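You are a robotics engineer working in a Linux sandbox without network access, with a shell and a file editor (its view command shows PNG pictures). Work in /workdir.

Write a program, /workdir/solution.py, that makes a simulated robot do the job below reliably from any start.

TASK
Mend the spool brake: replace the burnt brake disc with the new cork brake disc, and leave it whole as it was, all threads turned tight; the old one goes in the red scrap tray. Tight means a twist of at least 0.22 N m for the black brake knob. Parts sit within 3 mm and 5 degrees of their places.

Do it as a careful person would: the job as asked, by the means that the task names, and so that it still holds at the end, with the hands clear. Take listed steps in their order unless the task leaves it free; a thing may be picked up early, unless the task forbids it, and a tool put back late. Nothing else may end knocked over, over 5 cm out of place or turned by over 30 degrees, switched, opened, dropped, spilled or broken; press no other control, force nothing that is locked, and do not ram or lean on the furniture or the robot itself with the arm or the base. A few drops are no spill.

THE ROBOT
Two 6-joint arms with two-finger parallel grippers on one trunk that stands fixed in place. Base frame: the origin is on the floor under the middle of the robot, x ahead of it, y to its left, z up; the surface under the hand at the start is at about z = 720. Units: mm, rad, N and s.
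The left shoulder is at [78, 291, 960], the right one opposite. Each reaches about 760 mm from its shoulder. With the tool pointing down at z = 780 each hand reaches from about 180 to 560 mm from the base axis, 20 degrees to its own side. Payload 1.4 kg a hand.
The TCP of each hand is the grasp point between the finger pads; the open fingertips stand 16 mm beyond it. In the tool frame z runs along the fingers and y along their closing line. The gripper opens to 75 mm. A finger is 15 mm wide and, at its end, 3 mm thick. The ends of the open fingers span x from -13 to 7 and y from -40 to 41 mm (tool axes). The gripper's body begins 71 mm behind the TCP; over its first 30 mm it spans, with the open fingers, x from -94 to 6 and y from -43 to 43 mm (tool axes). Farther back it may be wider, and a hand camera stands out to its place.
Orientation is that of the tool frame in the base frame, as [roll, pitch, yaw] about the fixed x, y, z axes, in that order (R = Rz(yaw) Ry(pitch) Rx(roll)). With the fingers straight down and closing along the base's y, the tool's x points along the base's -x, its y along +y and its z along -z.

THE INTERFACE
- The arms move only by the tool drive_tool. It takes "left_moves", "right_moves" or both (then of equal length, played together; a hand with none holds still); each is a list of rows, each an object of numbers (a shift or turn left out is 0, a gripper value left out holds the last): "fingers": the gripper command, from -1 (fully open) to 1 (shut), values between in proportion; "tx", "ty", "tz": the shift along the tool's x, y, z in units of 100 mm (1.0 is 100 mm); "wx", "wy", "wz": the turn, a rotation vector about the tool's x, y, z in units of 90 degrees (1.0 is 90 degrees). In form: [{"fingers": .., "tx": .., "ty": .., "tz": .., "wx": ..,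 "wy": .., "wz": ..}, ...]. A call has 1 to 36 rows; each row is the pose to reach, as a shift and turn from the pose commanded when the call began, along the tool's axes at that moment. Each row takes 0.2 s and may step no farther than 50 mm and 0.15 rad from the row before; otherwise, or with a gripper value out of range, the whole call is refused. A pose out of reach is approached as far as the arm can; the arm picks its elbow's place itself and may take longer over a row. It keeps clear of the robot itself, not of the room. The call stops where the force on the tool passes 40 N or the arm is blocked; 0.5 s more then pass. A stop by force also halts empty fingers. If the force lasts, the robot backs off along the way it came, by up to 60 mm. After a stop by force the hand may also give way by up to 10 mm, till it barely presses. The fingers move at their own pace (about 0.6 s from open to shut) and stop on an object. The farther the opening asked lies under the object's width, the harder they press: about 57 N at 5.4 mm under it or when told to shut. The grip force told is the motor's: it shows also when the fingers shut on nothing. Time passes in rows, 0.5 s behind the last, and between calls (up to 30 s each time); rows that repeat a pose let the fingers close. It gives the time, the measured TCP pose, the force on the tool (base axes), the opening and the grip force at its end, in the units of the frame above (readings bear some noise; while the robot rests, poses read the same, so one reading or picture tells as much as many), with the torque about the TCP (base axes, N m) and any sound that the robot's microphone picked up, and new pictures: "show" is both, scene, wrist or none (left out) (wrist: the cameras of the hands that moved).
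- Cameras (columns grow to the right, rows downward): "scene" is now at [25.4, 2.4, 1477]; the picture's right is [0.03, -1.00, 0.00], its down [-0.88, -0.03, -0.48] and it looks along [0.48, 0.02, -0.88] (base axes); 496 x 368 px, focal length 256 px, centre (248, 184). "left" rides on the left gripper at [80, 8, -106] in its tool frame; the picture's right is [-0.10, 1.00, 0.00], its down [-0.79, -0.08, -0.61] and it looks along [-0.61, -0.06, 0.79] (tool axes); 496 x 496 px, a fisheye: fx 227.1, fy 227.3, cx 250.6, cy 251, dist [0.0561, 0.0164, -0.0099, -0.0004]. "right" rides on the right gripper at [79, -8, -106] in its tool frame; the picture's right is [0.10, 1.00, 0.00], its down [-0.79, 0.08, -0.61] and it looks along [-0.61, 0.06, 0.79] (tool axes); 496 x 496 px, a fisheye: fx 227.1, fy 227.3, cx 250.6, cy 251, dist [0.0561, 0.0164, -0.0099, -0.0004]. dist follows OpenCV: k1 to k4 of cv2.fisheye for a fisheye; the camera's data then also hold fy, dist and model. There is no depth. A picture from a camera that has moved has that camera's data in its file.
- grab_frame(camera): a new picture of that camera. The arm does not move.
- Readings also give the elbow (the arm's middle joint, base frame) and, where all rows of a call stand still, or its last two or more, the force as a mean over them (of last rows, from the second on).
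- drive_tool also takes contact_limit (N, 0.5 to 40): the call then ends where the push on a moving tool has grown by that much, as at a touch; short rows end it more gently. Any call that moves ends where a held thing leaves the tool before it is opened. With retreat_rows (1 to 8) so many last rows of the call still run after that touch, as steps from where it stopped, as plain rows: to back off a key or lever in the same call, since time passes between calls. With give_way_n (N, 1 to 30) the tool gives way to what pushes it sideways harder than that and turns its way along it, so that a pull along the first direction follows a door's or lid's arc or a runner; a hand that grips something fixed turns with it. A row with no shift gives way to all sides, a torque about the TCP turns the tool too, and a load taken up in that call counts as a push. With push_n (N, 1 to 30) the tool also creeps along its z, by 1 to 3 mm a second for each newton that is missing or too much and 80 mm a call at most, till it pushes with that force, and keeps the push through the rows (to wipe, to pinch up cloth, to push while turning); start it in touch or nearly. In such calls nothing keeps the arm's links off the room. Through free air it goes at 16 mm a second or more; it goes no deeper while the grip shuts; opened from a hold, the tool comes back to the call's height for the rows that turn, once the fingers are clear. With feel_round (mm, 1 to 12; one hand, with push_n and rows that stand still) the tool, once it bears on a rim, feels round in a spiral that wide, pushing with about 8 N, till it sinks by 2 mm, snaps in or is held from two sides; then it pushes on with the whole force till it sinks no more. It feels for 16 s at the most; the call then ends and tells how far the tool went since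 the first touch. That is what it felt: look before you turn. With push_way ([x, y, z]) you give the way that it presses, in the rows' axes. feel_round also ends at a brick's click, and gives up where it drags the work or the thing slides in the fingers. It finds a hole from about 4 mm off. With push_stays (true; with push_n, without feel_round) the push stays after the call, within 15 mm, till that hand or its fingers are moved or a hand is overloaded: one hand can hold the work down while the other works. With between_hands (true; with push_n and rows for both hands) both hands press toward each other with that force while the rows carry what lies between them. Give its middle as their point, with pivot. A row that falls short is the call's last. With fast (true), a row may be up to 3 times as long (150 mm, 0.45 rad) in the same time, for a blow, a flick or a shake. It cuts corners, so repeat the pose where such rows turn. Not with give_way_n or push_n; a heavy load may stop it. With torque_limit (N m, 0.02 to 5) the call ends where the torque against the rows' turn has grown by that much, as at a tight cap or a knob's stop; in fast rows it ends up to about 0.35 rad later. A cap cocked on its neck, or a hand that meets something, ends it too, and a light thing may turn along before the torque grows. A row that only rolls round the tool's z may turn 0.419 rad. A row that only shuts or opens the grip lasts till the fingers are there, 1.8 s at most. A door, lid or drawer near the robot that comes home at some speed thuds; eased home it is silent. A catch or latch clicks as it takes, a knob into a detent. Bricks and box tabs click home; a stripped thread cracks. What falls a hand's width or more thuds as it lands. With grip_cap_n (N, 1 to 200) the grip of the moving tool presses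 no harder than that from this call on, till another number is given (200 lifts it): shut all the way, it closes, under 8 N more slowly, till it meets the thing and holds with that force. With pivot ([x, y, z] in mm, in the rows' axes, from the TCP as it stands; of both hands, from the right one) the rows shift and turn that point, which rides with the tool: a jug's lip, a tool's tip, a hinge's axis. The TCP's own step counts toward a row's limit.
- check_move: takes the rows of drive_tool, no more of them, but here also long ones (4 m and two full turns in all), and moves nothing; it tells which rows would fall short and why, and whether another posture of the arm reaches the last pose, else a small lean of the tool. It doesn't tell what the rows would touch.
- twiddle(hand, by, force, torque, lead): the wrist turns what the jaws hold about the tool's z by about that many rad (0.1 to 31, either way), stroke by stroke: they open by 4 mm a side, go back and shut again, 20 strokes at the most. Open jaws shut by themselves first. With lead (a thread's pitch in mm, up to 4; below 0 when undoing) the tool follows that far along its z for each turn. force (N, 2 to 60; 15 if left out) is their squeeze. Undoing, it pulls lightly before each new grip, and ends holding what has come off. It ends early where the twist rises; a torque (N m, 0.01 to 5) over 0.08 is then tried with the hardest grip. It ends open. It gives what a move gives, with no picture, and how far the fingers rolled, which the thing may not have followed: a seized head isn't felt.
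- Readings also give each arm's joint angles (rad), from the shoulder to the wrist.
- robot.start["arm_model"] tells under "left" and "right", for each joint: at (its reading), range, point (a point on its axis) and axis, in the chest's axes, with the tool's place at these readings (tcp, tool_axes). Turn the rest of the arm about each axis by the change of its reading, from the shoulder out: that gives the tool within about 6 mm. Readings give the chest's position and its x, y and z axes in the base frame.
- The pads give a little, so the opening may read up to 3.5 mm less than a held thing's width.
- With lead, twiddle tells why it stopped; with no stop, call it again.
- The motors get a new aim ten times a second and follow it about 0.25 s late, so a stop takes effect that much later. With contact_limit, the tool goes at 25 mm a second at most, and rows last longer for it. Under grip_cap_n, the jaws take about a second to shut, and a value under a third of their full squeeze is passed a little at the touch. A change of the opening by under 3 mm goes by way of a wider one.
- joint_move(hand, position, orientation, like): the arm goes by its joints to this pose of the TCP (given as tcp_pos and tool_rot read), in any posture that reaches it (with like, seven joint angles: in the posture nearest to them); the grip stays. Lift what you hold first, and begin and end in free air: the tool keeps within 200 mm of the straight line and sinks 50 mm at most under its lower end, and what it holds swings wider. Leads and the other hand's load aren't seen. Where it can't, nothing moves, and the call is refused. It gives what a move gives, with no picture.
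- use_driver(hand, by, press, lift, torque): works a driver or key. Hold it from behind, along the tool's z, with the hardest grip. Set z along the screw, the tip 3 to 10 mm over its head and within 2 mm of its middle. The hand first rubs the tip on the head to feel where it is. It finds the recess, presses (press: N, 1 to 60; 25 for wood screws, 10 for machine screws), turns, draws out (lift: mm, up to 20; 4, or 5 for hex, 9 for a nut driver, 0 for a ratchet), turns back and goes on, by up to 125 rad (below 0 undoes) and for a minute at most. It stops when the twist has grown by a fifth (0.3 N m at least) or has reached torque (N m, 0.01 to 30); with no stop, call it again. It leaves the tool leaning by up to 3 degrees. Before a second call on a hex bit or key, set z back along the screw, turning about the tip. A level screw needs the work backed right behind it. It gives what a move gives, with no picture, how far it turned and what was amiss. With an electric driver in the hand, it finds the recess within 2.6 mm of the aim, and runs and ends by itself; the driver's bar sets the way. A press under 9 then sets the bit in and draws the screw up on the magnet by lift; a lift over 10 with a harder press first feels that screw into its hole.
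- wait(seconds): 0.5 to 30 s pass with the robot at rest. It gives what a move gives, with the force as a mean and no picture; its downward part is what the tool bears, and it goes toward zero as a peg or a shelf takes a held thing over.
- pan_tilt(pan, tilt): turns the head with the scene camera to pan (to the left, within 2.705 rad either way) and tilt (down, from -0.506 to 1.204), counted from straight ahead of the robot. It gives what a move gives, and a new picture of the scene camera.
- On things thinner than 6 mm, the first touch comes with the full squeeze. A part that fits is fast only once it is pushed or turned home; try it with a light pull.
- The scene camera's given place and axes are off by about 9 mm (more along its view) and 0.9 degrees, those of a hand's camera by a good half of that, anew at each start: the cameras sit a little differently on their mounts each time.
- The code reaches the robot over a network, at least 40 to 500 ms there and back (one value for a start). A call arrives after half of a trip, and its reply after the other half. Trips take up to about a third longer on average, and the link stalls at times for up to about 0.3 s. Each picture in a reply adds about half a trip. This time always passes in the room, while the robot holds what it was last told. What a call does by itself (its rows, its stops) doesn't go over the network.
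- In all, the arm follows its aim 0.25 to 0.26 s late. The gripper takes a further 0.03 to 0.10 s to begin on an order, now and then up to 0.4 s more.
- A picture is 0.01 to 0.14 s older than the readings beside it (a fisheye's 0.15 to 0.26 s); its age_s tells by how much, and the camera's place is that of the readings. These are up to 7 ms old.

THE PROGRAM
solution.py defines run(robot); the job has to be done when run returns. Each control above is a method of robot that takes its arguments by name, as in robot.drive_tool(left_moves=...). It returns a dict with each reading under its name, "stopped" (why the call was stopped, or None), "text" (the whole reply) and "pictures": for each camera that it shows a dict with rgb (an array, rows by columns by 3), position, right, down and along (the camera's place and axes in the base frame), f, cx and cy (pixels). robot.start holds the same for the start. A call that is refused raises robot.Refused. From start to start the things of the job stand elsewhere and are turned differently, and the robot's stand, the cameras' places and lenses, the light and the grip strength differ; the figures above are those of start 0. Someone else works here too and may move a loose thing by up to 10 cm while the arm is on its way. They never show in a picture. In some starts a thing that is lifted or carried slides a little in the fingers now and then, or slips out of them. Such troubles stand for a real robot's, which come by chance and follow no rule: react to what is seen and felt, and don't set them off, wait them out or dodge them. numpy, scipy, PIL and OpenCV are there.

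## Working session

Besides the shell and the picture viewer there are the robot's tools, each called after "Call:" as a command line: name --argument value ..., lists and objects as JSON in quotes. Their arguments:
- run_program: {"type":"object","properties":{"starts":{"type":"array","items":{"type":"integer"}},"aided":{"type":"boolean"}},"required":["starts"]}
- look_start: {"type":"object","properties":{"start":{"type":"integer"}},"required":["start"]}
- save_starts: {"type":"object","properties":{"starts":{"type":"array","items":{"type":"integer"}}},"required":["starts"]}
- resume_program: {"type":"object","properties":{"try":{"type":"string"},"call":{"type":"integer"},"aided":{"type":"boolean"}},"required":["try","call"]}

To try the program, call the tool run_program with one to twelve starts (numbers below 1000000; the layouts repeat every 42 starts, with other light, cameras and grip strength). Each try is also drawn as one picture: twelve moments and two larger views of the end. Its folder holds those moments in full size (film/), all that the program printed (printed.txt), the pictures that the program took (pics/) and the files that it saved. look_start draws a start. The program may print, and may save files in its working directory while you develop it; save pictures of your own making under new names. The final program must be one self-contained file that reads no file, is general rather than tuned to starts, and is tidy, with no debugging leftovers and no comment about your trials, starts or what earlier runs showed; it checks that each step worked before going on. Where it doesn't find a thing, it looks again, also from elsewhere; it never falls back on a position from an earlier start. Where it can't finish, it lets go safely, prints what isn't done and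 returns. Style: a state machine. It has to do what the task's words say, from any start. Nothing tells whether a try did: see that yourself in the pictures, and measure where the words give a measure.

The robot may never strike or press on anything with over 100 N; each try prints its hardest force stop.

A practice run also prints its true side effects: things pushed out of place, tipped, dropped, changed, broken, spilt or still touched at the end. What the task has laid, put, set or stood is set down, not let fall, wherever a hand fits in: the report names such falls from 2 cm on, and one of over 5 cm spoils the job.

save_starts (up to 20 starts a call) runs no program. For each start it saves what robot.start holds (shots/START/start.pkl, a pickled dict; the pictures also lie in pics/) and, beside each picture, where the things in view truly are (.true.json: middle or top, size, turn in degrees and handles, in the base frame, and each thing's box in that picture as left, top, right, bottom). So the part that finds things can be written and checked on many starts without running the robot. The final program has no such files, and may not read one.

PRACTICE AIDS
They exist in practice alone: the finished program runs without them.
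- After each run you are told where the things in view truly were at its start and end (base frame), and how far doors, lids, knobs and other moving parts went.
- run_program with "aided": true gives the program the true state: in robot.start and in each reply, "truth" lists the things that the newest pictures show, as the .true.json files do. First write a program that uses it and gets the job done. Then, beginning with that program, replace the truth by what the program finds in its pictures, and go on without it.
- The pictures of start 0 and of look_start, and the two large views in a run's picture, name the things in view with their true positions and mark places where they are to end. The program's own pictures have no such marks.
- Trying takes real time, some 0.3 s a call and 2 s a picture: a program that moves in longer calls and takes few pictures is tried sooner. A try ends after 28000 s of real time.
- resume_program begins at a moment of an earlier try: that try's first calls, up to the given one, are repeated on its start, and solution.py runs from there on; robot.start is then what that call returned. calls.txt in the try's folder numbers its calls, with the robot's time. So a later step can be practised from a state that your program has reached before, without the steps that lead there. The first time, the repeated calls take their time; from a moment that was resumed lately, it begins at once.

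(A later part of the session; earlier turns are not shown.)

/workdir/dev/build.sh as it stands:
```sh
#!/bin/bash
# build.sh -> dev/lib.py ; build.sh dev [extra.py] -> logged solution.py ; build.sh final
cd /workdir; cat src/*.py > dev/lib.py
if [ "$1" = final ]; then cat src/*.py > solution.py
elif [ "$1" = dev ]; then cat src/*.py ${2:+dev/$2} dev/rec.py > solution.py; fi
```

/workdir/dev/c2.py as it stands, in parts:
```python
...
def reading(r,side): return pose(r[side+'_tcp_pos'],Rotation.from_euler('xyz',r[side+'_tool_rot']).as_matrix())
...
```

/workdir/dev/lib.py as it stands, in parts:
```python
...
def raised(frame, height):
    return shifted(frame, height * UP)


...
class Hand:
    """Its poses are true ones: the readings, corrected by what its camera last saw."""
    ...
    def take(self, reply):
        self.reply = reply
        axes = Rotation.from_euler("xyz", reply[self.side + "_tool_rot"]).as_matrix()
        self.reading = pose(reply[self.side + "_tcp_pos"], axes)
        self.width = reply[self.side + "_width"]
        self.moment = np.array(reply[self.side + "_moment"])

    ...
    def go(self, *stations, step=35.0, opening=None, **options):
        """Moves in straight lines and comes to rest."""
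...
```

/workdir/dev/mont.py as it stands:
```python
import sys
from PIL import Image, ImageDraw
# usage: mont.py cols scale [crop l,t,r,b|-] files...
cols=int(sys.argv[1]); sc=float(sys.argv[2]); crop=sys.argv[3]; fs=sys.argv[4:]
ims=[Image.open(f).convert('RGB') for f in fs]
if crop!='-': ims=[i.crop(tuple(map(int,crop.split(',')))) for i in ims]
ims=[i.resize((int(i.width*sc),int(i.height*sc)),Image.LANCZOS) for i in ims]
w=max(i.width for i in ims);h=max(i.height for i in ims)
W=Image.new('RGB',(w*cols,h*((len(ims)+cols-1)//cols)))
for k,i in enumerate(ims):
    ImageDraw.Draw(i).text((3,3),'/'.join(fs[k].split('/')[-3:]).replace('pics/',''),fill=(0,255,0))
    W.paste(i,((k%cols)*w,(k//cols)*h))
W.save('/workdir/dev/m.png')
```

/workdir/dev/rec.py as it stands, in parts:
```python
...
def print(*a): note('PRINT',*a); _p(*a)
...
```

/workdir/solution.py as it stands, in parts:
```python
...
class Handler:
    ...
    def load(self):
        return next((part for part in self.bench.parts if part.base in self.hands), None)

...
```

```bash
cd /workdir && cmp solution.py dev/solution_030.py && cat > dev/h3.py <<'EOF'
import glob,pickle,numpy as np,re
np.set_printoptions(precision=1,suppress=True,linewidth=200)
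allf=[]
for d in sorted(glob.glob('/workdir/runs/02[4-7]_start*')):
    L=pickle.load(open(d+'/log.pkl','rb'))
    out=open(d+'/out.txt').read().split('\n')
    states=[(int(l.split()[0]),l.split()[-1]) for l in out if 'STATE' in l]
    best={}
    for i,e in enumerate(L[1:],1):
        if e['call']!='drive_tool': continue
        side='left' if 'left_moves' in e['kw'] else 'right'
        F=np.array(e['r'][side+'_ft_force']); st=[s for k,s in states if k<i][-1]
        if np.linalg.norm(F)>np.linalg.norm(best.get(st,(0,np.zeros(3)))[1]): best[st]=(i,F)
        if e['r'].get('stopped') and 'torque' not in e['r']['stopped']: print('  STOP',d[-12:],i,st,e['r']['stopped'])
    allf.append({k:np.linalg.norm(v[1]) for k,v in best.items()})
for k in allf[0]:
    v=np.array([a[k] for a in allf if k in a]); print('%-18s n %d median %.1f  p90 %.1f max %.1f'%(k,len(v),np.median(v),np.percentile(v,90),v.max()))
EOF
python3 dev/h3.py; sed -n 466,600p solution.py; sed -n 728,836p solution.py
```

```text
  STOP 025_start134 124 fit_hub stopped in row 8 (left hand): the held thing left the tool; the commanded pose is now the measured one
  STOP 026_start134 86 park_hub stopped in row 11 (left hand): the held thing left the tool; the commanded pose is now the measured one
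survey             n 37 median 2.1  p90 3.0 max 4.3
search             n 37 median 2.8  p90 4.1 max 6.6
unscrew_knob       n 37 median 9.4  p90 11.3 max 14.5
park_knob          n 37 median 6.9  p90 11.3 max 14.9
park_bush          n 37 median 5.8  p90 13.1 max 17.7
park_hub           n 37 median 5.5  p90 8.3 max 13.6
scrap_burnt_disc   n 37 median 5.4  p90 14.7 max 21.3
fit_cork_disc      n 37 median 4.4  p90 8.9 max 12.6
fit_hub            n 37 median 3.3  p90 6.2 max 18.9
fit_bush           n 36 median 3.2  p90 6.5 max 8.9
fit_knob           n 36 median 9.0  p90 11.6 max 12.7
tighten_knob       n 36 median 7.4  p90 10.3 max 10.9
rest               n 36 median 1.7  p90 2.3 max 3.5
PAD = np.array([1.5, 0.0, 13.0])
LOBES = 8
SPOKES = np.array([heading(angle) for angle in np.arange(64) * np.pi / 32])


class Part:
    """A stack of cylinders (radius, bottom, top), and what is known of its whereabouts."""

    def __init__(self, name, cylinders, colour, seat, width, low, crease=None, wave=0.0):
        self.name, self.cylinders, self.colour = name, cylinders, colour
        self.seat = seat        # height of its underside over the table when fitted
        self.width = width      # where the fingers hold it
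        self.low = low          # height of the fingertips over its underside
        self.crease = crease    # height at which its bright top gives way to its darker wall
        self.wave = wave        # how far the lobes of its top cylinder stand out
        self.radius, _, self.brim = max(cylinders)
        self.height = cylinders[-1][2]
        self.base, self.local = None, None
        self.missing = True

    @property
    def frame(self):
        """Pose of the middle of its underside."""
        return self.local if self.base is None else self.base.frame @ self.local

    def put(self, base, frame):
        """Notes where it is, and what it goes with: the stand, the tray, a hand or None."""
        self.base, self.missing = base, False
        self.local = frame if base is None else inverse(base.frame) @ frame

    def lose(self):
        """Notes that it has to be looked for, starting from where it last was."""
        self.put(None, levelled(self.frame, TABLE))
        self.missing = True

    @property
    def squeeze(self):
        """An opening that holds it with full force, yet catches nothing else if it slips out."""
        return self.width - 11

    def hold(self, lean):
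        """Its best pose in a hand that leans so far."""
        axes = tool_axes(0, lean)
        pad_height = ((PAD - hand_points(0)[:2]) @ axes[2]).max()
        return inverse(pose((self.low + pad_height) * UP - axes @ PAD, axes))

    def is_well_held(self):
        """Whether enough of it is still between the fingertips of the hand that holds it."""
        tips = carry(inverse(self.local), hand_points(0)[:2])[:, 2].min()
        return self.height - tips > 0.3 * (self.height - self.low)

    def wall(self, cylinder, points):
        """The cylinder's radius in the direction of these points."""
        wave = self.wave if cylinder is self.cylinders[-1] else 0.0
        return cylinder[0] + wave * np.cos(LOBES * np.arctan2(points[..., 1], points[..., 0]))

    def covers(self, eye, points):
        """Whether the part lies on the lines of sight through these points of its frame."""
        rays = (points - eye) / (points - eye)[:, 2:]
        hit = np.zeros(len(points), bool)
        for cylinder in self.cylinders:
            passing = eye + (np.linspace(*cylinder[1:], 13)[:, None, None] - eye[2]) * rays
            hit |= (np.linalg.norm(passing[..., :2], axis=-1) < self.wall(cylinder, passing)).any(0)
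        return hit

    def rims(self):
        """Points on the cylinders' rims, and the outward direction at each."""
        rings = np.array([self.wall(cylinder, SPOKES)[:, None] * SPOKES + height * UP
                          for cylinder in self.cylinders for height in cylinder[1:]])
        along = np.roll(rings, -1, 1) - np.roll(rings, 1, 1)
        return rings.reshape(-1, 3), unit(np.cross(along, UP)).reshape(-1, 3)

    def face(self):
        """Points on its widest face."""
        return (self.radius - 5) * SPOKES + self.brim * UP

    def outline(self, eye):
        """The edge points that show from a point of the part's frame.

        With them come their outward directions, and which of them lie on the crease."""
        points, outward = self.rims()
        shown = ~self.covers(eye, points + 0.3 * outward)
        crease = np.zeros(len(points), bool)
        if self.crease is not None:
            sight = unit(eye - points)
            crease = ~shown & (points[:, 2] == self.height) & ((outward * sight).sum(1) > 0.25)
            points[crease, 2] = self.crease
        shown |= crease
        return points[shown], outward[shown], crease[shown]

    def contrast(self, view):
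        """An image in which the part's edges stand out."""
        return view.redless() if self.colour is is_red else ndimage.grey_opening(view.bright, 5)

    def shows(self, view, pixels):
        """Whether nothing stands in front of the part at these pixels."""
        return view.shows(pixels)

    def hide(self, view):
        """Marks what the part covers in a picture."""
        for points in self.rims()[0].reshape(len(self.cylinders), -1, 3):
            view.hide(view.pixels(carry(self.frame, points)))


class CorkDisc(Part):
    """It has nearly the colour of the peg board, so its hole and every kind of edge are used."""

    def outline(self, eye):
        points, outward, crease = super().outline(eye)
        spokes = SPOKES[::2]
        return (np.vstack([points, 9 * spokes + self.height * UP]), np.vstack([outward, -spokes]),
                np.r_[crease, np.zeros(len(spokes), bool)])

    def contrast(self, view):
        red, green, blue = 100 * np.log(view.rgb + 8).transpose(2, 0, 1)
        return np.array([red, 2 * (green - red), blue - red])

    def shows(self, view, pixels):
        grey = np.uint8(is_dark(view.rgb / view.white) & (view.rgb[..., 2] > 0.7 * view.bright))
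        solid = cv2.dilate(cv2.erode(grey, np.ones((21, 21))), np.ones((25, 25)))
        return view.shows(pixels) & (view.sample(solid, pixels, order=0) == 0)


def grasp(frame, yaw, hold):
    """The hand's pose that goes with a part's pose and hold, seen from a heading."""
    tilt = turn(unit(np.cross(UP, frame[:3, 2])) * slant(frame))
    return pose(frame[:3, 3], tilt @ turn(yaw * UP)) @ inverse(hold)


def placed(frame, change):
    """A part's pose after a shift and a tilt, and then a spin about its axis."""
    return frame @ nudge(np.r_[change[:5], 0]) @ pose(axes=turn(change[5] * UP))


def fit_outline(view, part, guess, spin, spread, reaches):
class Bench:
    """What is known of the table and of the things on it."""

    def __init__(self):
        self.stand = Slab("stand", (PLATE_HALF, PLATE_HALF), PLATE_HEIGHT, 15, is_orange, 50)
        self.tray = Slab("scrap tray", (65, 80), 4, 30, is_red)
        self.board = Slab("peg board", (85, 135), 12, 30, is_wood)
        self.knob = Part("knob", [(14.3, 0.3, 12), (21, 11.8, 23.5)], is_dark, 72, 42, 6, 23.5, 1.0)
        self.bush = Part("bush", [(16, 0, 12)], is_red, 60, 32, 3.5)
        self.hub = Part("hub", [(45.7, 0, 4), (25, 4, 36)], is_dark, 24, 49, 12)
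        self.burnt = Part("burnt disc", [(28.15, 0, 6)], is_dark, 18, 56, -3.5)
        self.cork = CorkDisc("cork disc", [(28, 0, 6)], is_cork, 18, 56, -3.5, 5.8)
        self.parts = [self.knob, self.bush, self.hub, self.burnt, self.cork]
        self.plan = self.bare = self.clutter = None

    @property
    def slabs(self):
        return [slab for slab in (self.stand, self.tray, self.board) if slab.frame is not None]

    def survey(self, view):
        """Charts the table from a picture of the head's camera."""
        for slab in (self.stand, self.tray, self.board):
            slab.frame = slab.find(view, MIDDLE, 450)
            if slab.frame is None:
                raise Trouble(f"the {slab.name} is not in sight")
        seen = fit_stand(view, self.stand.frame, (3, 2, 2))
        if seen is not None:
            self.stand.frame[:3, :3] = levelled(view.frame @ seen, TABLE)[:3, :3]
        self.plan = Plan(view, MIDDLE, 560, TABLE, 4.0)
        self.bare = bare_table(self.plan, self.stand)
        self.clutter = self.plan.seen & ~self.plan.mask(is_pale)
        for slab in self.slabs:
            self.clutter &= slab.beyond(self.plan.points) > 24

    def seat(self, part):
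        return raised(self.stand.frame, part.seat)

    def on_axis(self, frame):
        return np.linalg.norm(frame[:2, 3] - self.stand.frame[:2, 3]) < 5

    def is_parked(self, part):
        return part.base is None and self.stand.beyond(part.frame[:3, 3]) > 0

    def apart(self, point):
        """How far each cell of the chart lies from a point, seen from above."""
        return np.linalg.norm(self.plan.points[..., :2] - point[:2], axis=-1)

    def others(self, part):
        """The parts whose places are known, but for this one."""
        return [other for other in self.parts if other is not part and not other.missing]

    def may_lie(self, part, point):
        """Whether what looks like the part there is neither a picture of it nor another part."""
        if any(other.colour is part.colour and other.radius > part.radius - 10
               and np.linalg.norm(point[:2] - other.frame[:2, 3]) < other.radius
               for other in self.others(part)):
            return False
        return (any(slab.beyond(point) < 40 for slab in self.slabs)
                or self.bare[self.apart(point) < 35].any())

    def heights(self, part):
        """The top of everything but this part, widened a little."""
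        heights = np.where(self.clutter, TABLE + CLUTTER_HEIGHT, TABLE)
        for slab in self.slabs:
            heights[slab.beyond(self.plan.points) < 0] = TABLE + slab.height
        heights[self.tray.beyond(self.plan.points) < -6] = TABLE + self.tray.face
        heights[self.apart(self.stand.frame[:3, 3]) < 8] = TABLE + SPINDLE_TOP
        for other in self.others(part):
            apart = self.apart(other.frame[:3, 3])
            for radius, _, top in other.cylinders:
                heights = np.maximum(heights, (apart < radius) * (other.frame[2, 3] + top))
        return ndimage.maximum_filter(heights, 5)

    def depths(self, heights, points):
        """How deep points lie under these heights."""
        cells = np.round((points[:, :2] - self.plan.points[0, 0, :2]) / self.plan.cell)
        return heights[tuple(np.int32(cells).clip(0, len(heights) - 1).T)] - points[:, 2]

    def spots(self, part, kept=()):
        """Places on the bare table with room for a part, each with its cost.

        Places (part, pose) that are kept for others cost much."""
        free = self.bare.copy()
        for slab in self.slabs:
            free &= slab.beyond(self.plan.points) > 6
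        for other in self.others(part):
            free &= self.apart(other.frame[:3, 3]) > other.radius + 12
        spare = ndimage.distance_transform_edt(free) * self.plan.cell - 0.6 * part.radius - 19
        cost = 0.04 * self.apart(self.stand.frame[:3, 3]) + 0.6 * np.maximum(16 - spare, 0)
        for other, frame in kept:
            cost[self.apart(frame[:3, 3]) < other.radius + part.radius + 30] += 40
        cost[spare < 0] = np.inf
        spots = []
        while len(spots) < 20 and cost.min() < np.inf:
            point = self.plan.points.reshape(-1, 3)[cost.argmin()]
            spots.append((cost.min(), pose(point)))
            cost[self.apart(point) < 30] = np.inf
        return spots

    def is_free(self, view, point, part):
        """Whether a close view shows bare table there; if not, the place is struck off."""
        for thing in self.slabs + self.others(part):
            thing.hide(view)
        plan = Plan(view, point, part.radius, TABLE, 3.0)
        inside = np.linalg.norm(plan.points - point, axis=-1) < part.radius
        tinted = plan.mask(lambda rgb: rgb.min(-1) < 0.7 * rgb.max(-1))
        if np.sum(tinted & inside) < 12:
            return True
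        self.bare &= self.apart(point) > part.radius
```

```bash
cd /workdir && sed -n 60,78p runs/031_start2017/calls.txt; python3 - <<'EOF'
import json,glob
for n in ('022','092','093','098','103'):
    f=glob.glob(f'/workdir/runs/031_start2017/pics/{n}_right*.json')
    for x in f: print(n, open(x).read()[:420].replace('\n',' '))
EOF
python3 dev/mont.py 3 1.0 - runs/031_start2017/pics/093_right.png runs/031_start2017/pics/098_right.png runs/031_start2017/pics/103_right.png; grep -h "stops so" -r runs/02[5-7]*/out.txt | head -3
```

```text
60 268.7 s drive_tool
61 272.5 s drive_tool
62 277.5 s drive_tool
63 281.3 s drive_tool
64 282.7 s drive_tool
65 284.0 s drive_tool
66 293.5 s drive_tool
67 297.0 s drive_tool
68 298.8 s drive_tool
69 300.6 s drive_tool
70 306.4 s drive_tool
71 310.2 s drive_tool
72 311.9 s drive_tool
73 313.3 s drive_tool
74 315.5 s drive_tool
75 325.0 s drive_tool
76 333.0 s drive_tool
77 335.4 s drive_tool
78 338.2 s drive_tool
022 {"position": [421.6, -115.2, 908.1], "right": [-0.9995, -0.0195, -0.0263], "down": [-0.0327, 0.6303, 0.7757], "along": [0.0015, 0.7761, -0.6306], "f": 227.1, "cx": 250.6, "cy": 251.0, "fy": 227.3, "dist": [0.0561, 0.0164, -0.0099, -0.0004], "model": "fisheye", "age_s": 0.198}
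092 {"position": [415.7, -107.1, 921.3], "right": [-0.9995, -0.027, -0.0178], "down": [-0.0308, 0.6282, 0.7774], "along": [-0.0098, 0.7776, -0.6287], "f": 227.1, "cx": 250.6, "cy": 251.0, "fy": 227.3, "dist": [0.0561, 0.0164, -0.0099, -0.0004], "model": "fisheye", "age_s": 0.197}
093 {"position": [217.9, -138.5, 870.2], "right": [-0.3383, 0.941, -0.0111], "down": [0.6035, 0.2259, 0.7647], "along": [0.7221, 0.2521, -0.6443], "f": 227.1, "cx": 250.6, "cy": 251.0, "fy": 227.3, "dist": [0.0561, 0.0164, -0.0099, -0.0004], "model": "fisheye", "age_s": 0.201}
098 {"position": [214.6, -140.1, 865.9], "right": [-0.336, 0.9416, -0.0236], "down": [0.6039, 0.2346, 0.7618], "along": [0.7228, 0.2417, -0.6475], "f": 227.1, "cx": 250.6, "cy": 251.0, "fy": 227.3, "dist": [0.0561, 0.0164, -0.0099, -0.0004], "model": "fisheye", "age_s": 0.182}
103 {"position": [218.2, -144.5, 866.1], "right": [-0.3372, 0.9411, -0.0272], "down": [0.601, 0.2374, 0.7632], "along": [0.7246, 0.241, -0.6456], "f": 227.1, "cx": 250.6, "cy": 251.0, "fy": 227.3, "dist": [0.0561, 0.0164, -0.0099, -0.0004], "model": "fisheye", "age_s": 0.169}
```

View /workdir/dev/m.png

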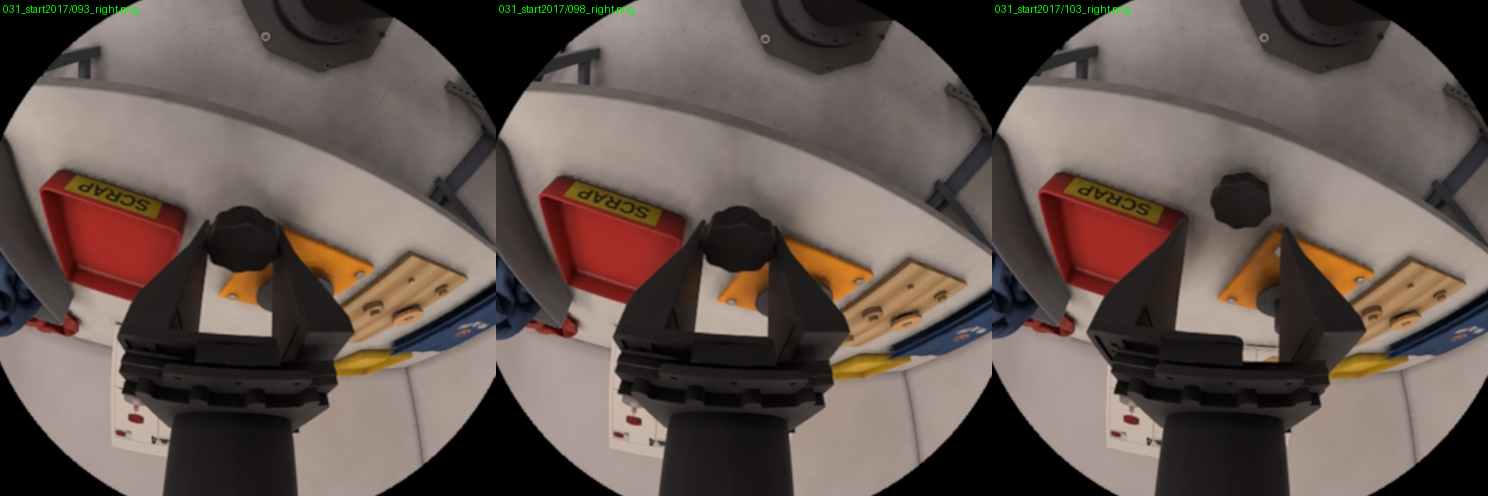

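```bash
cd /workdir && cat > solution.py <<'EOF'
def run(robot):
    print("stopped:", robot.start.get("stopped"), sorted(robot.start))
EOF
```

```text
(no output)
```

Call:
resume_program --try "031_start2017" --call 67

```text
start 2017: the program ran to its end; ended at 289 s after 0 calls; force stops 0; side effects: brake knob is still touched; picture: runs/034_start2017/film.png
truly, at the start (base frame, mm): orange spindle stand middle [416.0, -15.0, 761.0], turned -98.0 degrees; new cork brake disc middle [432.0, 216.0, 745.0], turned -91.0 degrees; grey spool hub middle [416.0, -15.0, 762.0], turned -98.0 degrees; red spring bush middle [416.0, -15.0, 786.0], turned -98.0 degrees; black brake knob middle [416.0, -15.0, 804.0], turned -98.0 degrees; brake scrap top [421.0, -221.0, 724.0], turned -97.0 degrees; red scrap tray middle [421.0, -221.0, 735.0], turned -97.0 degrees; peg board middle [456.0, 172.0, 735.0], turned -91.0 degrees; blue work t-shirt middle [482.0, -442.0, 768.0]; grey laundry tray middle [460.0, -450.0, 750.0], turned 180.0 degrees
truly, at the end (base frame, mm): orange spindle stand middle [416.0, -15.0, 761.0], turned -98.0 degrees; new cork brake disc middle [432.0, 216.0, 745.0], turned -91.0 degrees; grey spool hub middle [416.0, -15.0, 762.0], turned -98.0 degrees; red spring bush middle [416.0, -15.0, 786.0], turned -98.0 degrees; black brake knob middle [310.0, -114.0, 733.0], turned -174.0 degrees; brake scrap top [421.0, -221.0, 724.0], turned -97.0 degrees; red scrap tray middle [421.0, -221.0, 735.0], turned -97.0 degrees; peg board middle [456.0, 172.0, 735.0], turned -91.0 degrees; folded blue t-shirt middle [477.0, 518.0, 749.0], turned -89.0 degrees; folded blue t-shirt middle [482.0, 522.0, 729.0], turned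 -91.0 degrees; grey laundry tray middle [460.0, -450.0, 750.0], turned 180.0 degrees; blue work t-shirt middle [482.0, -442.0, 768.0]
stopped: None ['arm_model', 'chest axes', 'chest position', 'clock', 'head pan, tilt', 'left_elbow', 'left_ft_force', 'left_grip_force', 'left_joint angles', 'left_mean force', 'left_moment', 'left_tcp_pos', 'left_tool_rot', 'left_width', 'pictures', "right joints allow a turn about the tool's z of", 'right_elbow', 'right_ft_force', 'right_grip_force', 'right_joint angles', 'right_mean force', 'right_moment', 'right_tcp_pos', 'right_tool_rot', 'right_width', 'stopped', 'text']
```

```bash
cd /workdir && cat runs/034*/printed.txt; diff -r src dev/src_030 && dev/build.sh dev && wc -l solution.py
```

```text
stopped: None ['arm_model', 'chest axes', 'chest position', 'clock', 'head pan, tilt', 'left_elbow', 'left_ft_force', 'left_grip_force', 'left_joint angles', 'left_mean force', 'left_moment', 'left_tcp_pos', 'left_tool_rot', 'left_width', 'pictures', "right joints allow a turn about the tool's z of", 'right_elbow', 'right_ft_force', 'right_grip_force', 'right_joint angles', 'right_mean force', 'right_moment', 'right_tcp_pos', 'right_tool_rot', 'right_width', 'stopped', 'text']
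1881 solution.py
```

Call:
run_program --starts '[2017,2018]' --aided true

```text
start 2017: the program ran to its end; ended at 890 s after 249 calls; force stops 2, the hardest at 40 N; side effects: none; picture: runs/035_start2017/film.png
truly, at the start (base frame, mm): orange spindle stand middle [416.0, -15.0, 761.0], turned -98.0 degrees; new cork brake disc middle [432.0, 216.0, 745.0], turned -91.0 degrees; grey spool hub middle [416.0, -15.0, 762.0], turned -98.0 degrees; red spring bush middle [416.0, -15.0, 786.0], turned -98.0 degrees; black brake knob middle [416.0, -15.0, 804.0], turned -98.0 degrees; brake scrap top [421.0, -221.0, 724.0], turned -97.0 degrees; red scrap tray middle [421.0, -221.0, 735.0], turned -97.0 degrees; peg board middle [456.0, 172.0, 735.0], turned -91.0 degrees; blue work t-shirt middle [482.0, -442.0, 768.0]; grey laundry tray middle [460.0, -450.0, 750.0], turned 180.0 degrees
truly, at the end (base frame, mm): orange spindle stand middle [416.0, -15.0, 761.0], turned -98.0 degrees; grey spool hub middle [416.0, -15.0, 762.0], turned -97.0 degrees; red spring bush middle [416.0, -15.0, 786.0], turned -82.0 degrees; black brake knob middle [416.0, -15.0, 804.0], turned -111.0 degrees; burnt brake disc middle [421.0, -219.0, 727.0], turned -123.0 degrees; brake scrap top [420.0, -212.0, 724.0], turned -97.0 degrees; blue work t-shirt middle [482.0, -442.0, 768.0]; grey laundry tray middle [460.0, -450.0, 750.0], turned 180.0 degrees; folded blue t-shirt middle [477.0, 518.0, 749.0], turned -89.0 degrees; folded blue t-shirt middle [482.0, 522.0, 729.0], turned -91.0 degrees; red scrap tray middle [420.0, -212.0, 735.0], turned -97.0 degrees

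start 2018: the program ran to its end; ended at 827 s after 241 calls; force stops 0; side effects: none; picture: runs/035_start2018/film.png
truly, at the start (base frame, mm): orange spindle stand middle [418.0, -90.0, 761.0], turned -85.0 degrees; new cork brake disc middle [434.0, 151.0, 745.0], turned -91.0 degrees; grey spool hub middle [418.0, -90.0, 762.0], turned -85.0 degrees; red spring bush middle [418.0, -90.0, 786.0], turned -85.0 degrees; black brake knob middle [418.0, -90.0, 804.0], turned -85.0 degrees; brake scrap top [473.0, -280.0, 724.0], turned -58.0 degrees; peg board middle [458.0, 107.0, 735.0], turned -91.0 degrees; red scrap tray middle [473.0, -280.0, 735.0], turned -58.0 degrees
truly, at the end (base frame, mm): orange spindle stand middle [412.0, -95.0, 761.0], turned -83.0 degrees; new cork brake disc middle [411.0, -94.0, 741.0], turned -117.0 degrees; grey spool hub middle [412.0, -95.0, 762.0], turned -84.0 degrees; red spring bush middle [412.0, -95.0, 786.0], turned -84.0 degrees; black brake knob middle [412.0, -95.0, 804.0], turned -30.0 degrees; burnt brake disc middle [473.0, -277.0, 727.0], turned -111.0 degrees; brake scrap top [473.0, -280.0, 724.0], turned -58.0 degrees; blue work t-shirt middle [482.0, -542.0, 768.0]; grey laundry tray middle [460.0, -550.0, 750.0], turned 180.0 degrees; folded blue t-shirt middle [477.0, 418.0, 749.0], turned -89.0 degrees; folded blue t-shirt middle [482.0, 422.0, 729.0], turned -91.0 degrees; red scrap tray middle [473.0, -280.0, 735.0], turned -58.0 degrees
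```

```bash
cd /workdir && dev/build.sh final && cmp solution.py dev/solution_030.py; for s in 2017 2018; do echo == $s; grep -E "STATE|TROUBLE|stopped|wrench|lower|PRINT" runs/035_start$s/out.txt | cut -c1-170; done
```

```text
== 2017
  0    0 STATE survey
  3    7 STATE search
  5   20 STATE unscrew_knob
 62  265 STATE park_knob
 64  276    stopped: stopped in row 10 (left hand): the force on the tool passed its limit at 40 N (the readings are from after the stop); the commanded pose is now the m
 64  276 TROUBLE stopped in row 10 (left hand): the force on the tool passed its limit at 40 N (the readings are from after the stop); the commanded pose is now the measu
 66  280 STATE park_knob
 68  289    stopped: stopped in row 11 (left hand): the force on the tool passed its limit at 40 N (the readings are from after the stop); the commanded pose is now the m
 68  289 TROUBLE stopped in row 11 (left hand): the force on the tool passed its limit at 40 N (the readings are from after the stop); the commanded pose is now the measu
 70  292 STATE park_knob
 75  307 STATE park_bush
 88  357 STATE park_hub
 98  390 STATE scrap_burnt_disc
112  429 STATE fit_cork_disc
127  475   lower cork disc [-0.4 -1.5 18. ] F [-0.3 -0.4  0.3] TRUE [-1, -1, 18] t0 y-120
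130  481 STATE fit_hub
146  532   lower hub [ 1.  -0.3 25.2] F [-1.6 -0.8  4.8] TRUE [0, 0, 24] t0 y-97
149  537 STATE fit_bush
162  582   lower bush [ 0.3 -0.6 60.3] F [ 0.6 -1.7  2.3] TRUE [0, 0, 60] t1 y-82
165  588 STATE fit_knob
188  658 STATE tighten_knob
239  868    stopped: stopped in row 4 (left hand): the torque grew by the amount asked; the commanded pose is now the measured one
245  878   wrench True [-8. -2. 58.]
248  883 STATE rest
== 2018
  0    0 STATE survey
  3    8 STATE search
  5   19 STATE unscrew_knob
 65  269 STATE park_knob
 70  284 STATE park_bush
 82  321 STATE park_hub
 93  356 STATE scrap_burnt_disc
104  386 STATE fit_cork_disc
118  431   lower cork disc [ 0.9 -0.  20.3] F [ 0.8 -0.6  0. ] TRUE [0, 0, 20] t1 y-117
121  437 STATE fit_hub
135  481   lower hub [-0.6  0.2 25. ] F [-1.9 -0.5  4.1] TRUE [0, 0, 24] t1 y-83
138  487 STATE fit_bush
147  512   lower bush [ 0.1 -0.1 61.1] F [-0.9 -0.3  1.6] TRUE [0, 0, 60] t1 y-83
150  517 STATE fit_knob
182  605 STATE tighten_knob
232  807    stopped: stopped in row 8 (right hand): the torque grew by the amount asked; the commanded pose is now the measured one
237  815   wrench True [20. 11. 54.]
240  820 STATE rest
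```

```bash
cd /workdir && sed -n '/STATE park_knob/,/STATE park_bush/p' runs/035_start2017/out.txt | cut -c1-330; cat > dev/h4.py <<'EOF'
import sys,glob,pickle,numpy as np
np.set_printoptions(precision=1,suppress=True,linewidth=200)
L=pickle.load(open(sys.argv[1]+'/log.pkl','rb'))
for i in range(int(sys.argv[2]),int(sys.argv[3])):
    e=L[i]; r=e['r']; side='left' if 'left_moves' in e['kw'] else 'right'
    rows=e['kw'][side+'_moves']
    k=[t for t in r.get('truth') or [] if 'knob' in t['name']]
    print(i,side,len(rows),'last row',np.array([rows[-1][a] for a in('tx','ty','tz')])*100,'tcp',r[side+'_tcp_pos'],r[side+'_tool_rot'],'F',r[side+'_ft_force'],'M',r[side+'_moment'],'J',r[side+'_joint angles'],r[side+'_width'],k[0]['centre'] if k else '')
print(L[64]['r']['text'])
EOF
python3 dev/h4.py runs/035_start2017 61 76; ls runs/035_start2017/pics | grep png | sed -n 10,24p; ls runs/035_start2017/film
```

```text
 62  265 STATE park_knob
 63  273    load knob q0.99 w 41.6 [ 2.1  0.  19.3] 11.6 at [-75.5 325.6  45.5] TRUE [-73, 324, 48] t1 y-162
 64  276    stopped: stopped in row 10 (left hand): the force on the tool passed its limit at 40 N (the readings are from after the stop); the commanded pose is now the me
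 64  276 TROUBLE stopped in row 10 (left hand): the force on the tool passed its limit at 40 N (the readings are from after the stop); the commanded pose is now the measured one
 66  280 STATE park_knob
 67  285    load knob q0.99 w 41.6 [ 2.1  0.1 19.3] 11.7 at [-75.8 324.7  42.7] TRUE [-74, 323, 45] t1 y-162
 68  289    stopped: stopped in row 11 (left hand): the force on the tool passed its limit at 40 N (the readings are from after the stop); the commanded pose is now the me
 68  289 TROUBLE stopped in row 11 (left hand): the force on the tool passed its limit at 40 N (the readings are from after the stop); the commanded pose is now the measured one
 70  292 STATE park_knob
 71  298    load knob q0.99 w 41.6 [ 2.1  0.1 19.3] 11.7 at [-77.  325.5  42.3] TRUE [-75, 323, 44] t1 y-162
 75  307   let go knob TRUE [-69, 324, 0] t0 y-162
 75  307    part knob q0.93 [-72.1 327.3  -2.1] slant 0.9 TRUE [-69, 324, 0] t0 y-162
 75  307 STATE park_bush
61 left 2 last row [-2.3  0.3 -9.7] tcp [417.7, -16.1, 838.8] [3.105, 0.217, 3.135] F [-0.6, 0.5, -1.9] M [-0.07, -0.01, -0.01] J [0.723, 0.904, 0.0, 1.063, 1.033, 1.74, 0.709] 41.7 [416.0, -15.0, 832.0]
62 left 1 last row [0. 0. 0.] tcp [417.7, -16.2, 838.9] [3.105, 0.217, 3.135] F [0.5, -0.4, -1.1] M [-0.01, -0.04, 0.0] J [0.723, 0.904, 0.0, 1.063, 1.033, 1.74, 0.709] 41.7 [416.0, -15.0, 832.0]
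63 left 15 last row [ 90.  323.1  54. ] tcp [343.0, 309.3, 782.3] [3.11, 0.202, -3.138] F [-0.2, -0.5, 1.3] M [0.03, 0.02, -0.02] J [-0.014, 0.326, 0.0, 2.3, 0.312, 1.6, -0.01] 41.6 [343.0, 309.0, 780.0]
64 left 11 last row [ 9.9 -1.4 53.5] tcp [344.9, 309.5, 735.9] [3.121, 0.204, -3.129] F [-0.6, 0.1, 1.4] M [0.02, 0.01, -0.01] J [-0.021, 0.489, 0.0, 2.327, 0.122, 1.59, -0.009] 41.6 [345.0, 308.0, 733.0]
65 left 4 last row [-1.6  0.2 -7.8] tcp [343.3, 309.3, 740.8] [3.123, 0.199, -3.129] F [0.0, 0.0, -1.2] M [0.0, -0.05, -0.01] J [-0.021, 0.471, 0.0, 2.327, 0.143, 1.588, -0.009] 41.6 [343.0, 308.0, 738.0]
66 left 4 last row [-1.6  0.2 -7.8] tcp [342.2, 309.7, 748.7] [3.123, 0.195, -3.127] F [-1.1, 0.5, -1.9] M [0.0, -0.03, 0.05] J [-0.023, 0.442, 0.0, 2.321, 0.182, 1.588, -0.009] 41.6 [342.0, 308.0, 746.0]
67 left 5 last row [ -5.1   0.5 -29.5] tcp [342.8, 308.6, 779.5] [3.122, 0.198, -3.129] F [0.0, 0.4, -1.2] M [-0.01, 0.0, 0.01] J [-0.019, 0.339, 0.0, 2.299, 0.309, 1.59, -0.007] 41.6 [342.0, 308.0, 777.0]
68 left 11 last row [ 9.4 -0.1 50.8] tcp [345.4, 310.2, 736.2] [3.128, 0.211, -3.134] F [-0.4, -0.6, 0.0] M [0.07, 0.03, -0.01] J [-0.026, 0.487, 0.0, 2.33, 0.113, 1.581, -0.019] 41.6 [346.0, 309.0, 734.0]
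69 left 4 last row [-1.7  0.1 -7.8] tcp [343.6, 310.1, 741.1] [3.127, 0.202, -3.133] F [0.2, 0.2, -2.0] M [-0.02, -0.03, -0.02] J [-0.028, 0.468, 0.0, 2.33, 0.141, 1.581, -0.019] 41.6 [343.0, 309.0, 738.0]
70 left 4 last row [-1.7  0.1 -7.8] tcp [342.9, 310.2, 748.3] [3.127, 0.202, -3.133] F [0.5, -0.6, -0.4] M [0.0, -0.01, -0.02] J [-0.028, 0.44, 0.0, 2.33, 0.169, 1.581, -0.019] 41.6 [343.0, 309.0, 746.0]
71 left 5 last row [ -4.7  -0.4 -29.3] tcp [341.6, 309.5, 779.1] [3.129, 0.197, -3.128] F [-0.7, 0.4, -1.3] M [-0.03, -0.01, 0.03] J [-0.024, 0.339, 0.0, 2.3, 0.305, 1.581, -0.012] 41.6 [341.0, 308.0, 776.0]
72 left 11 last row [ 8.1 -0.8 50.7] tcp [345.9, 309.6, 736.0] [3.128, 0.209, -3.131] F [-0.6, -0.9, 6.4] M [0.11, 0.04, 0.05] J [-0.026, 0.489, 0.0, 2.327, 0.115, 1.581, -0.014] 41.6 [346.0, 309.0, 734.0]
73 left 3 last row [-1.1  0.1 -5.3] tcp [346.0, 309.3, 736.3] [3.128, 0.209, -3.131] F [-0.2, 0.5, 0.6] M [0.02, -0.04, 0.0] J [-0.024, 0.489, 0.0, 2.327, 0.117, 1.581, -0.014] 41.6 [346.0, 309.0, 734.0]
74 left 1 last row [0. 0. 0.] tcp [346.4, 308.3, 736.7] [3.134, 0.21, -3.129] F [-0.3, -0.5, 1.7] M [0.07, 0.03, 0.02] J [-0.024, 0.487, 0.0, 2.327, 0.119, 1.574, -0.012] 61.8 [347.0, 309.0, 732.0]
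75 left 6 last row [ -9.6   0.6 -44.5] tcp [342.8, 309.3, 779.4] [3.134, 0.204, -3.13] F [-0.4, 0.2, -2.0] M [0.02, -0.05, -0.07] J [-0.028, 0.335, 0.0, 2.304, 0.298, 1.574, -0.016] 61.8 [347.0, 309.0, 732.0]
clock: 276.6
left_tcp_pos: [344.9, 309.5, 735.9]
left_tool_rot: [3.121, 0.204, -3.129]
left_ft_force: [-0.6, 0.1, 1.4]
left_moment: [0.02, 0.01, -0.01]
left_width: 41.6
left_grip_force: 55.1
left_joint angles: [-0.021, 0.489, 0.0, 2.327, 0.122, 1.59, -0.009]
left_elbow: [205.1, 302.4, 1191.1]
right_tcp_pos: [252.8, -499.8, 990.1]
right_tool_rot: [3.141, 0.203, 2.339]
right_ft_force: [-0.5, 0.8, 0.8]
right_moment: [0.01, 0.02, 0.01]
right_width: 75.2
right_grip_force: 0.0
right_joint angles: [-0.803, 0.0, 0.0, 1.77, 1.169, 1.571, 0.0]
right_elbow: [71.5, -314.4, 1225.5]
left joints allow a turn about the tool's z of: [2.094, -2.094]
chest position: [-0.0, -0.1, 959.9]
chest axes: [[1.0, 0.0, 0.0], [0.0, 1.0, 0.0], [0.0, 0.0, 1.0]]
head pan, tilt: [0.0, 1.08]
stops so far: 1, the hardest at 40 N
stopped in row 10 (left hand): the force on the tool passed its limit at 40 N (the readings are from after the stop); the commanded pose is now the measured one
013_left.png
014_left.png
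016_left.png
017_left.png
019_left.png
020_left.png
088_left.png
089_left.png
094_left.png
098_left.png
103_left.png
106_right.png
107_right.png
108_right.png
109_right.png
00_0s.png
01_33s.png
02_79s.png
03_114s.png
04_149s.png
05_193s.png
06_281s.png
07_355s.png
08_443s.png
09_558s.png
10_766s.png
11_890s.png
```

```bash
cd /workdir && cat dev/lib.py > solution.py && cat >> solution.py <<'EOF'


def run(robot):
    import types
    np.set_printoptions(precision=1, suppress=True)
    h = Hand.__new__(Hand); h.robot, h.side = robot, "left"
    h.take(robot.start); h.offset, h.tilt = np.zeros(3), np.eye(3)
    h.run([(h.reading, None)] * 0)
    h.command = h.reading
    top = h.reading
    for step in (8, 8, 8, 8, 5, 5, 5, 5, 4, 4, 4, 4, 3, 3, 3, 3):
        low = raised(top, -54.5)
        try:
            h.go(low, step=step); what = "ok"
        except Trouble as t:
            what = str(t)[:70]
        k = [t["centre"] for t in h.reply.get("truth") or [] if "knob" in t["name"]]
        print(step, what, h.reading[:3, 3], h.reply["left_ft_force"], k)
        h.go(top, step=15)
EOF
```

```text
(no output)
```

Call:
resume_program --try "035_start2017" --call 63 --aided true

```text
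start 2017: the program ran to its end; ended at 364 s after 32 calls; force stops 0; side effects: brake knob is still touched; picture: runs/036_start2017/film.png
truly, at the start (base frame, mm): orange spindle stand middle [416.0, -15.0, 761.0], turned -98.0 degrees; new cork brake disc middle [432.0, 216.0, 745.0], turned -91.0 degrees; grey spool hub middle [416.0, -15.0, 762.0], turned -98.0 degrees; red spring bush middle [416.0, -15.0, 786.0], turned -98.0 degrees; black brake knob middle [416.0, -15.0, 804.0], turned -98.0 degrees; brake scrap top [421.0, -221.0, 724.0], turned -97.0 degrees; red scrap tray middle [421.0, -221.0, 735.0], turned -97.0 degrees; peg board middle [456.0, 172.0, 735.0], turned -91.0 degrees; blue work t-shirt middle [482.0, -442.0, 768.0]; grey laundry tray middle [460.0, -450.0, 750.0], turned 180.0 degrees
truly, at the end (base frame, mm): orange spindle stand middle [416.0, -15.0, 761.0], turned -98.0 degrees; new cork brake disc middle [432.0, 216.0, 745.0], turned -91.0 degrees; grey spool hub middle [416.0, -15.0, 762.0], turned -98.0 degrees; red spring bush middle [416.0, -15.0, 786.0], turned -98.0 degrees; black brake knob middle [339.0, 309.0, 776.0], turned -162.0 degrees; brake scrap top [421.0, -221.0, 724.0], turned -97.0 degrees; peg board middle [456.0, 172.0, 735.0], turned -91.0 degrees; folded blue t-shirt middle [477.0, 518.0, 749.0], turned -89.0 degrees; folded blue t-shirt middle [482.0, 522.0, 729.0], turned -91.0 degrees; blue work t-shirt middle [482.0, -442.0, 768.0]; grey laundry tray middle [460.0, -450.0, 750.0], turned 180.0 degrees; red scrap tray middle [421.0, -221.0, 735.0], turned -97.0 degrees
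8 ok [344.3 309.6 735.4] [-1.5, -0.6, 8.7] [[343.0, 309.0, 733.0]]
8 ok [345.1 309.6 735.5] [-2.2, -0.4, 8.5] [[344.0, 309.0, 733.0]]
8 ok [343.9 309.3 735.4] [-2.9, 0.0, 10.1] [[343.0, 309.0, 733.0]]
8 ok [343.9 309.8 735.3] [-2.0, -0.7, 9.2] [[343.0, 309.0, 733.0]]
5 ok [343.7 309.9 735.5] [-3.0, -1.0, 10.9] [[342.0, 309.0, 733.0]]
5 ok [343.9 309.4 735.4] [-3.1, 0.4, 8.3] [[343.0, 309.0, 733.0]]
5 ok [344.1 309.6 735.4] [-1.6, -0.7, 9.7] [[343.0, 309.0, 733.0]]
5 ok [344.9 310.3 735.2] [-1.7, -0.3, 10.5] [[344.0, 310.0, 733.0]]
4 ok [343.8 310.2 735.6] [-2.0, 0.2, 6.9] [[343.0, 309.0, 733.0]]
4 ok [344.5 309.4 735.1] [-2.2, 0.0, 10.8] [[343.0, 309.0, 733.0]]
4 ok [344.6 309.8 735.3] [-1.5, -0.2, 8.2] [[343.0, 309.0, 733.0]]
4 ok [344.2 309.8 735.4] [-2.2, 0.4, 8.8] [[343.0, 309.0, 733.0]]
3 ok [343.1 309.6 735.5] [-2.8, 0.1, 9.0] [[342.0, 309.0, 733.0]]
3 ok [342.  309.9 735.3] [-3.0, -1.1, 9.5] [[341.0, 309.0, 733.0]]
3 ok [343.9 309.6 735.5] [-0.7, 0.6, 9.9] [[343.0, 309.0, 733.0]]
3 ok [343.4 309.5 735.6] [-2.7, 1.0, 9.2] [[342.0, 309.0, 733.0]]
```

```bash
cd /workdir && dev/build.sh final && cmp solution.py dev/solution_030.py; cat runs/036*/printed.txt; echo; for d in runs/02[5-7]_start* runs/035*; do sed -n '/STATE park_knob/,/STATE park_bush/p' $d/out.txt | grep -m1 "load knob" | cut -c1-110; done
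```

```text
8 ok [344.3 309.6 735.4] [-1.5, -0.6, 8.7] [[343.0, 309.0, 733.0]]
8 ok [345.1 309.6 735.5] [-2.2, -0.4, 8.5] [[344.0, 309.0, 733.0]]
8 ok [343.9 309.3 735.4] [-2.9, 0.0, 10.1] [[343.0, 309.0, 733.0]]
8 ok [343.9 309.8 735.3] [-2.0, -0.7, 9.2] [[343.0, 309.0, 733.0]]
5 ok [343.7 309.9 735.5] [-3.0, -1.0, 10.9] [[342.0, 309.0, 733.0]]
5 ok [343.9 309.4 735.4] [-3.1, 0.4, 8.3] [[343.0, 309.0, 733.0]]
5 ok [344.1 309.6 735.4] [-1.6, -0.7, 9.7] [[343.0, 309.0, 733.0]]
5 ok [344.9 310.3 735.2] [-1.7, -0.3, 10.5] [[344.0, 310.0, 733.0]]
4 ok [343.8 310.2 735.6] [-2.0, 0.2, 6.9] [[343.0, 309.0, 733.0]]
4 ok [344.5 309.4 735.1] [-2.2, 0.0, 10.8] [[343.0, 309.0, 733.0]]
4 ok [344.6 309.8 735.3] [-1.5, -0.2, 8.2] [[343.0, 309.0, 733.0]]
4 ok [344.2 309.8 735.4] [-2.2, 0.4, 8.8] [[343.0, 309.0, 733.0]]
3 ok [343.1 309.6 735.5] [-2.8, 0.1, 9.0] [[342.0, 309.0, 733.0]]
3 ok [342.  309.9 735.3] [-3.0, -1.1, 9.5] [[341.0, 309.0, 733.0]]
3 ok [343.9 309.6 735.5] [-0.7, 0.6, 9.9] [[343.0, 309.0, 733.0]]
3 ok [343.4 309.5 735.6] [-2.7, 1.0, 9.2] [[342.0, 309.0, 733.0]]

 63  247    load knob q0.93 w 42.1 [ 3.9 -0.1 15.5] 12.1 at [-97.7  76.5  46.5] TRUE [-94, 81, 47] t1 y-160
 63  269    load knob q0.94 w 42.1 [ 2.7  0.2 21.5] 6.7 at [-105.5  -97.5   48. ] TRUE [-108, -95, 49] t0 y-16
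 65  272    load knob q0.97 w 41.7 [ 8.6  0.4 19.6] 23.8 at [ -77.8 -125.9   48.3] TRUE [-77, -119, 48] t2 y-1
 65  254    load knob q0.88 w 41.6 [ 1.4  0.2 22.4] 11.5 at [-87.8  91.5  46.4] TRUE [-87, 91, 45] t1 y-79
 64  249    load knob q0.91 w 42.1 [ 2.5  0.5 19.4] 11.8 at [-119.5   96.5   47.6] TRUE [-119, 93, 45] t2 y-11
 64  257    load knob q0.94 w 41.7 [ 3.8  0.3 19.8] 11.9 at [  86.9 -101.6   48.3] TRUE [82, -91, 47] t1 y-104
 64  255    load knob q0.98 w 42.5 [ 4.8  0.4 22.3] 12.2 at [-141.   -34.1   46.7] TRUE [-142, -33, 46] t0 y-1
 64  268    load knob q0.96 w 41.8 [ 2.8  0.4 21.9] 11.7 at [ -58.2 -120.8   46.4] TRUE [-58, -119, 46] t1 y-1
 62  243    load knob q0.89 w 42.3 [ 5.4  0.3 20.5] 28.9 at [-146.    54.6   46.8] TRUE [-144, 60, 45] t1 y-12
 64  256    load knob q0.96 w 41.5 [ 5.4  0.3 19.8] 12.5 at [111.4 -87.4  48.6] TRUE [102, -76, 49] t3 y-138
 64  257    load knob q0.94 w 42.0 [ 3.9  0.1 19.1] 11.8 at [138.4   0.9  47.7] TRUE [134, 6, 47] t1 y-156
 63  257    load knob q0.96 w 41.6 [ 3.7 -0.1 21.2] 18.2 at [-130.1  -73.    46.5] TRUE [-131, -70, 47] t1 y-1
 65  262    load knob q1.00 w 41.6 [ 3.6  0.5 21.5] 17.9 at [ -98.8 -105.1   47.9] TRUE [-106, -101, 48] t1 y-
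 64  264    load knob q0.98 w 42.2 [ 1.4  0.2 21.1] 11.7 at [-127.5   76.4   47.5] TRUE [-127, 77, 45] t1 y-99
 65  265    load knob q0.91 w 41.5 [ 2.5  0.2 22.9] 11.9 at [  81.4 -112.6   49.9] TRUE [76, -107, 49] t1 y-13
 63  256    load knob q0.91 w 41.6 [ 3.2 -0.2 23.2] 12.4 at [-104.2 -100.8   49.1] TRUE [-103, -96, 45] t2 y-1
 65  263    load knob q0.99 w 42.2 [ 3.8  0.  22.4] 12.0 at [ -83.6 -121.9   48.5] TRUE [-89, -120, 49] t0 y-1
 63  239    load knob q0.92 w 41.8 [ 8.8  0.2 20.6] 30.2 at [ -87.8 -116.8   48.3] TRUE [-83, -111, 44] t1 y-1
 62  241    load knob q0.95 w 42.0 [ 3.2  0.  18.8] 12.7 at [  1.8 128.4  45.2] TRUE [4, 131, 44] t1 y-22
 63  240    load knob q0.91 w 42.2 [ 5.3 -0.1 20.9] 12.2 at [-93.4  92.2  48.9] TRUE [-91, 96, 49] t0 y-84
 63  245    load knob q0.92 w 41.7 [ 2.9  0.3 19.5] 11.5 at [104.4 108.5  46.2] TRUE [103, 108, 44] t1 y-136
 62  239    load knob q0.86 w 41.3 [ 3.   0.2 21.1] 11.9 at [-97.8 -81.7  48.3] TRUE [-96, -72, 47] t1 y-109
 65  252    load knob q0.92 w 41.8 [ 2.6  0.1 21.1] 11.8 at [ -58.5 -107.6   46.5] TRUE [-59, -105, 46] t0 y-1
 63  253    load knob q0.94 w 42.0 [ 1.8  0.4 21.1] 11.7 at [-70.9 131.9  47.3] TRUE [-75, 136, 44] t2 y-133
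 62  244    load knob q0.89 w 41.9 [ 6.8 -0.  20.7] 24.4 at [ 90.1 104.3  49.8] TRUE [93, 105, 50] t0 y-76
 63  258    load knob q0.88 w 42.2 [ 3.6  0.2 20.4] 11.7 at [ 102.  -104.2   46.5] TRUE [96, -101, 46] t0 y-13
 64  244    load knob q0.99 w 42.1 [ 3.1  0.3 22.6] 6.0 at [-95.6 -84.4  45.8] TRUE [-99, -84, 46] t1 y-90
 63  251    load knob q0.91 w 42.1 [ 4.6  0.  20.7] 12.6 at [ -57.6 -138.2   47.9] TRUE [-59, -134, 43] t1 y-1
 63  266    load knob q0.88 w 41.6 [ 3.4  0.2 22.5] 11.7 at [-105.6   69.7   46.5] TRUE [-104, 67, 45] t2 y-16
 63  242    load knob q0.92 w 41.4 [ 4.1  0.3 22.5] 11.8 at [121.3  73.6  49.2] TRUE [118, 75, 47] t1 y-116
 63  247    load knob q0.88 w 42.0 [ 2.5  0.3 21.7] 12.2 at [-98.6 -94.7  46.1] TRUE [-102, -94, 46] t2 y-166
 66  254    load knob q0.93 w 42.0 [ 2.6  0.3 20.2] 11.5 at [  85.  -115.1   44.7] TRUE [76, -103, 46] t2 y-14
 62  235    load knob q0.87 w 42.1 [ 3.8  0.2 19.5] 17.8 at [129.   38.6  48.9] TRUE [132, 40, 47] t0 y-98
 63  246    load knob q0.86 w 41.7 [ 5.3  0.2 21.3] 17.8 at [-96.5 -99.5  48. ] TRUE [-94, -93, 45] t1 y-126
 64  249    load knob q0.93 w 41.7 [ 3.5  0.2 19.8] 11.7 at [-119.5  -57.5   47.3] TRUE [-122, -56, 48] t1 y-9
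 63  248    load knob q0.98 w 41.9 [ 2.2 -0.2 20.6] 12.5 at [-123.9  -80.8   46. ] TRUE [-127, -79, 46] t1 y-1
 63  273    load knob q0.99 w 41.6 [ 2.1  0.  19.3] 11.6 at [-75.5 325.6  45.5] TRUE [-73, 324, 48] t1 y-162
 66  275    load knob q1.00 w 41.5 [ 7.6  0.4 17.8] 24.1 at [ -87.2 -121.6   47.7] TRUE [-86, -114, 47] t1 y-1
```

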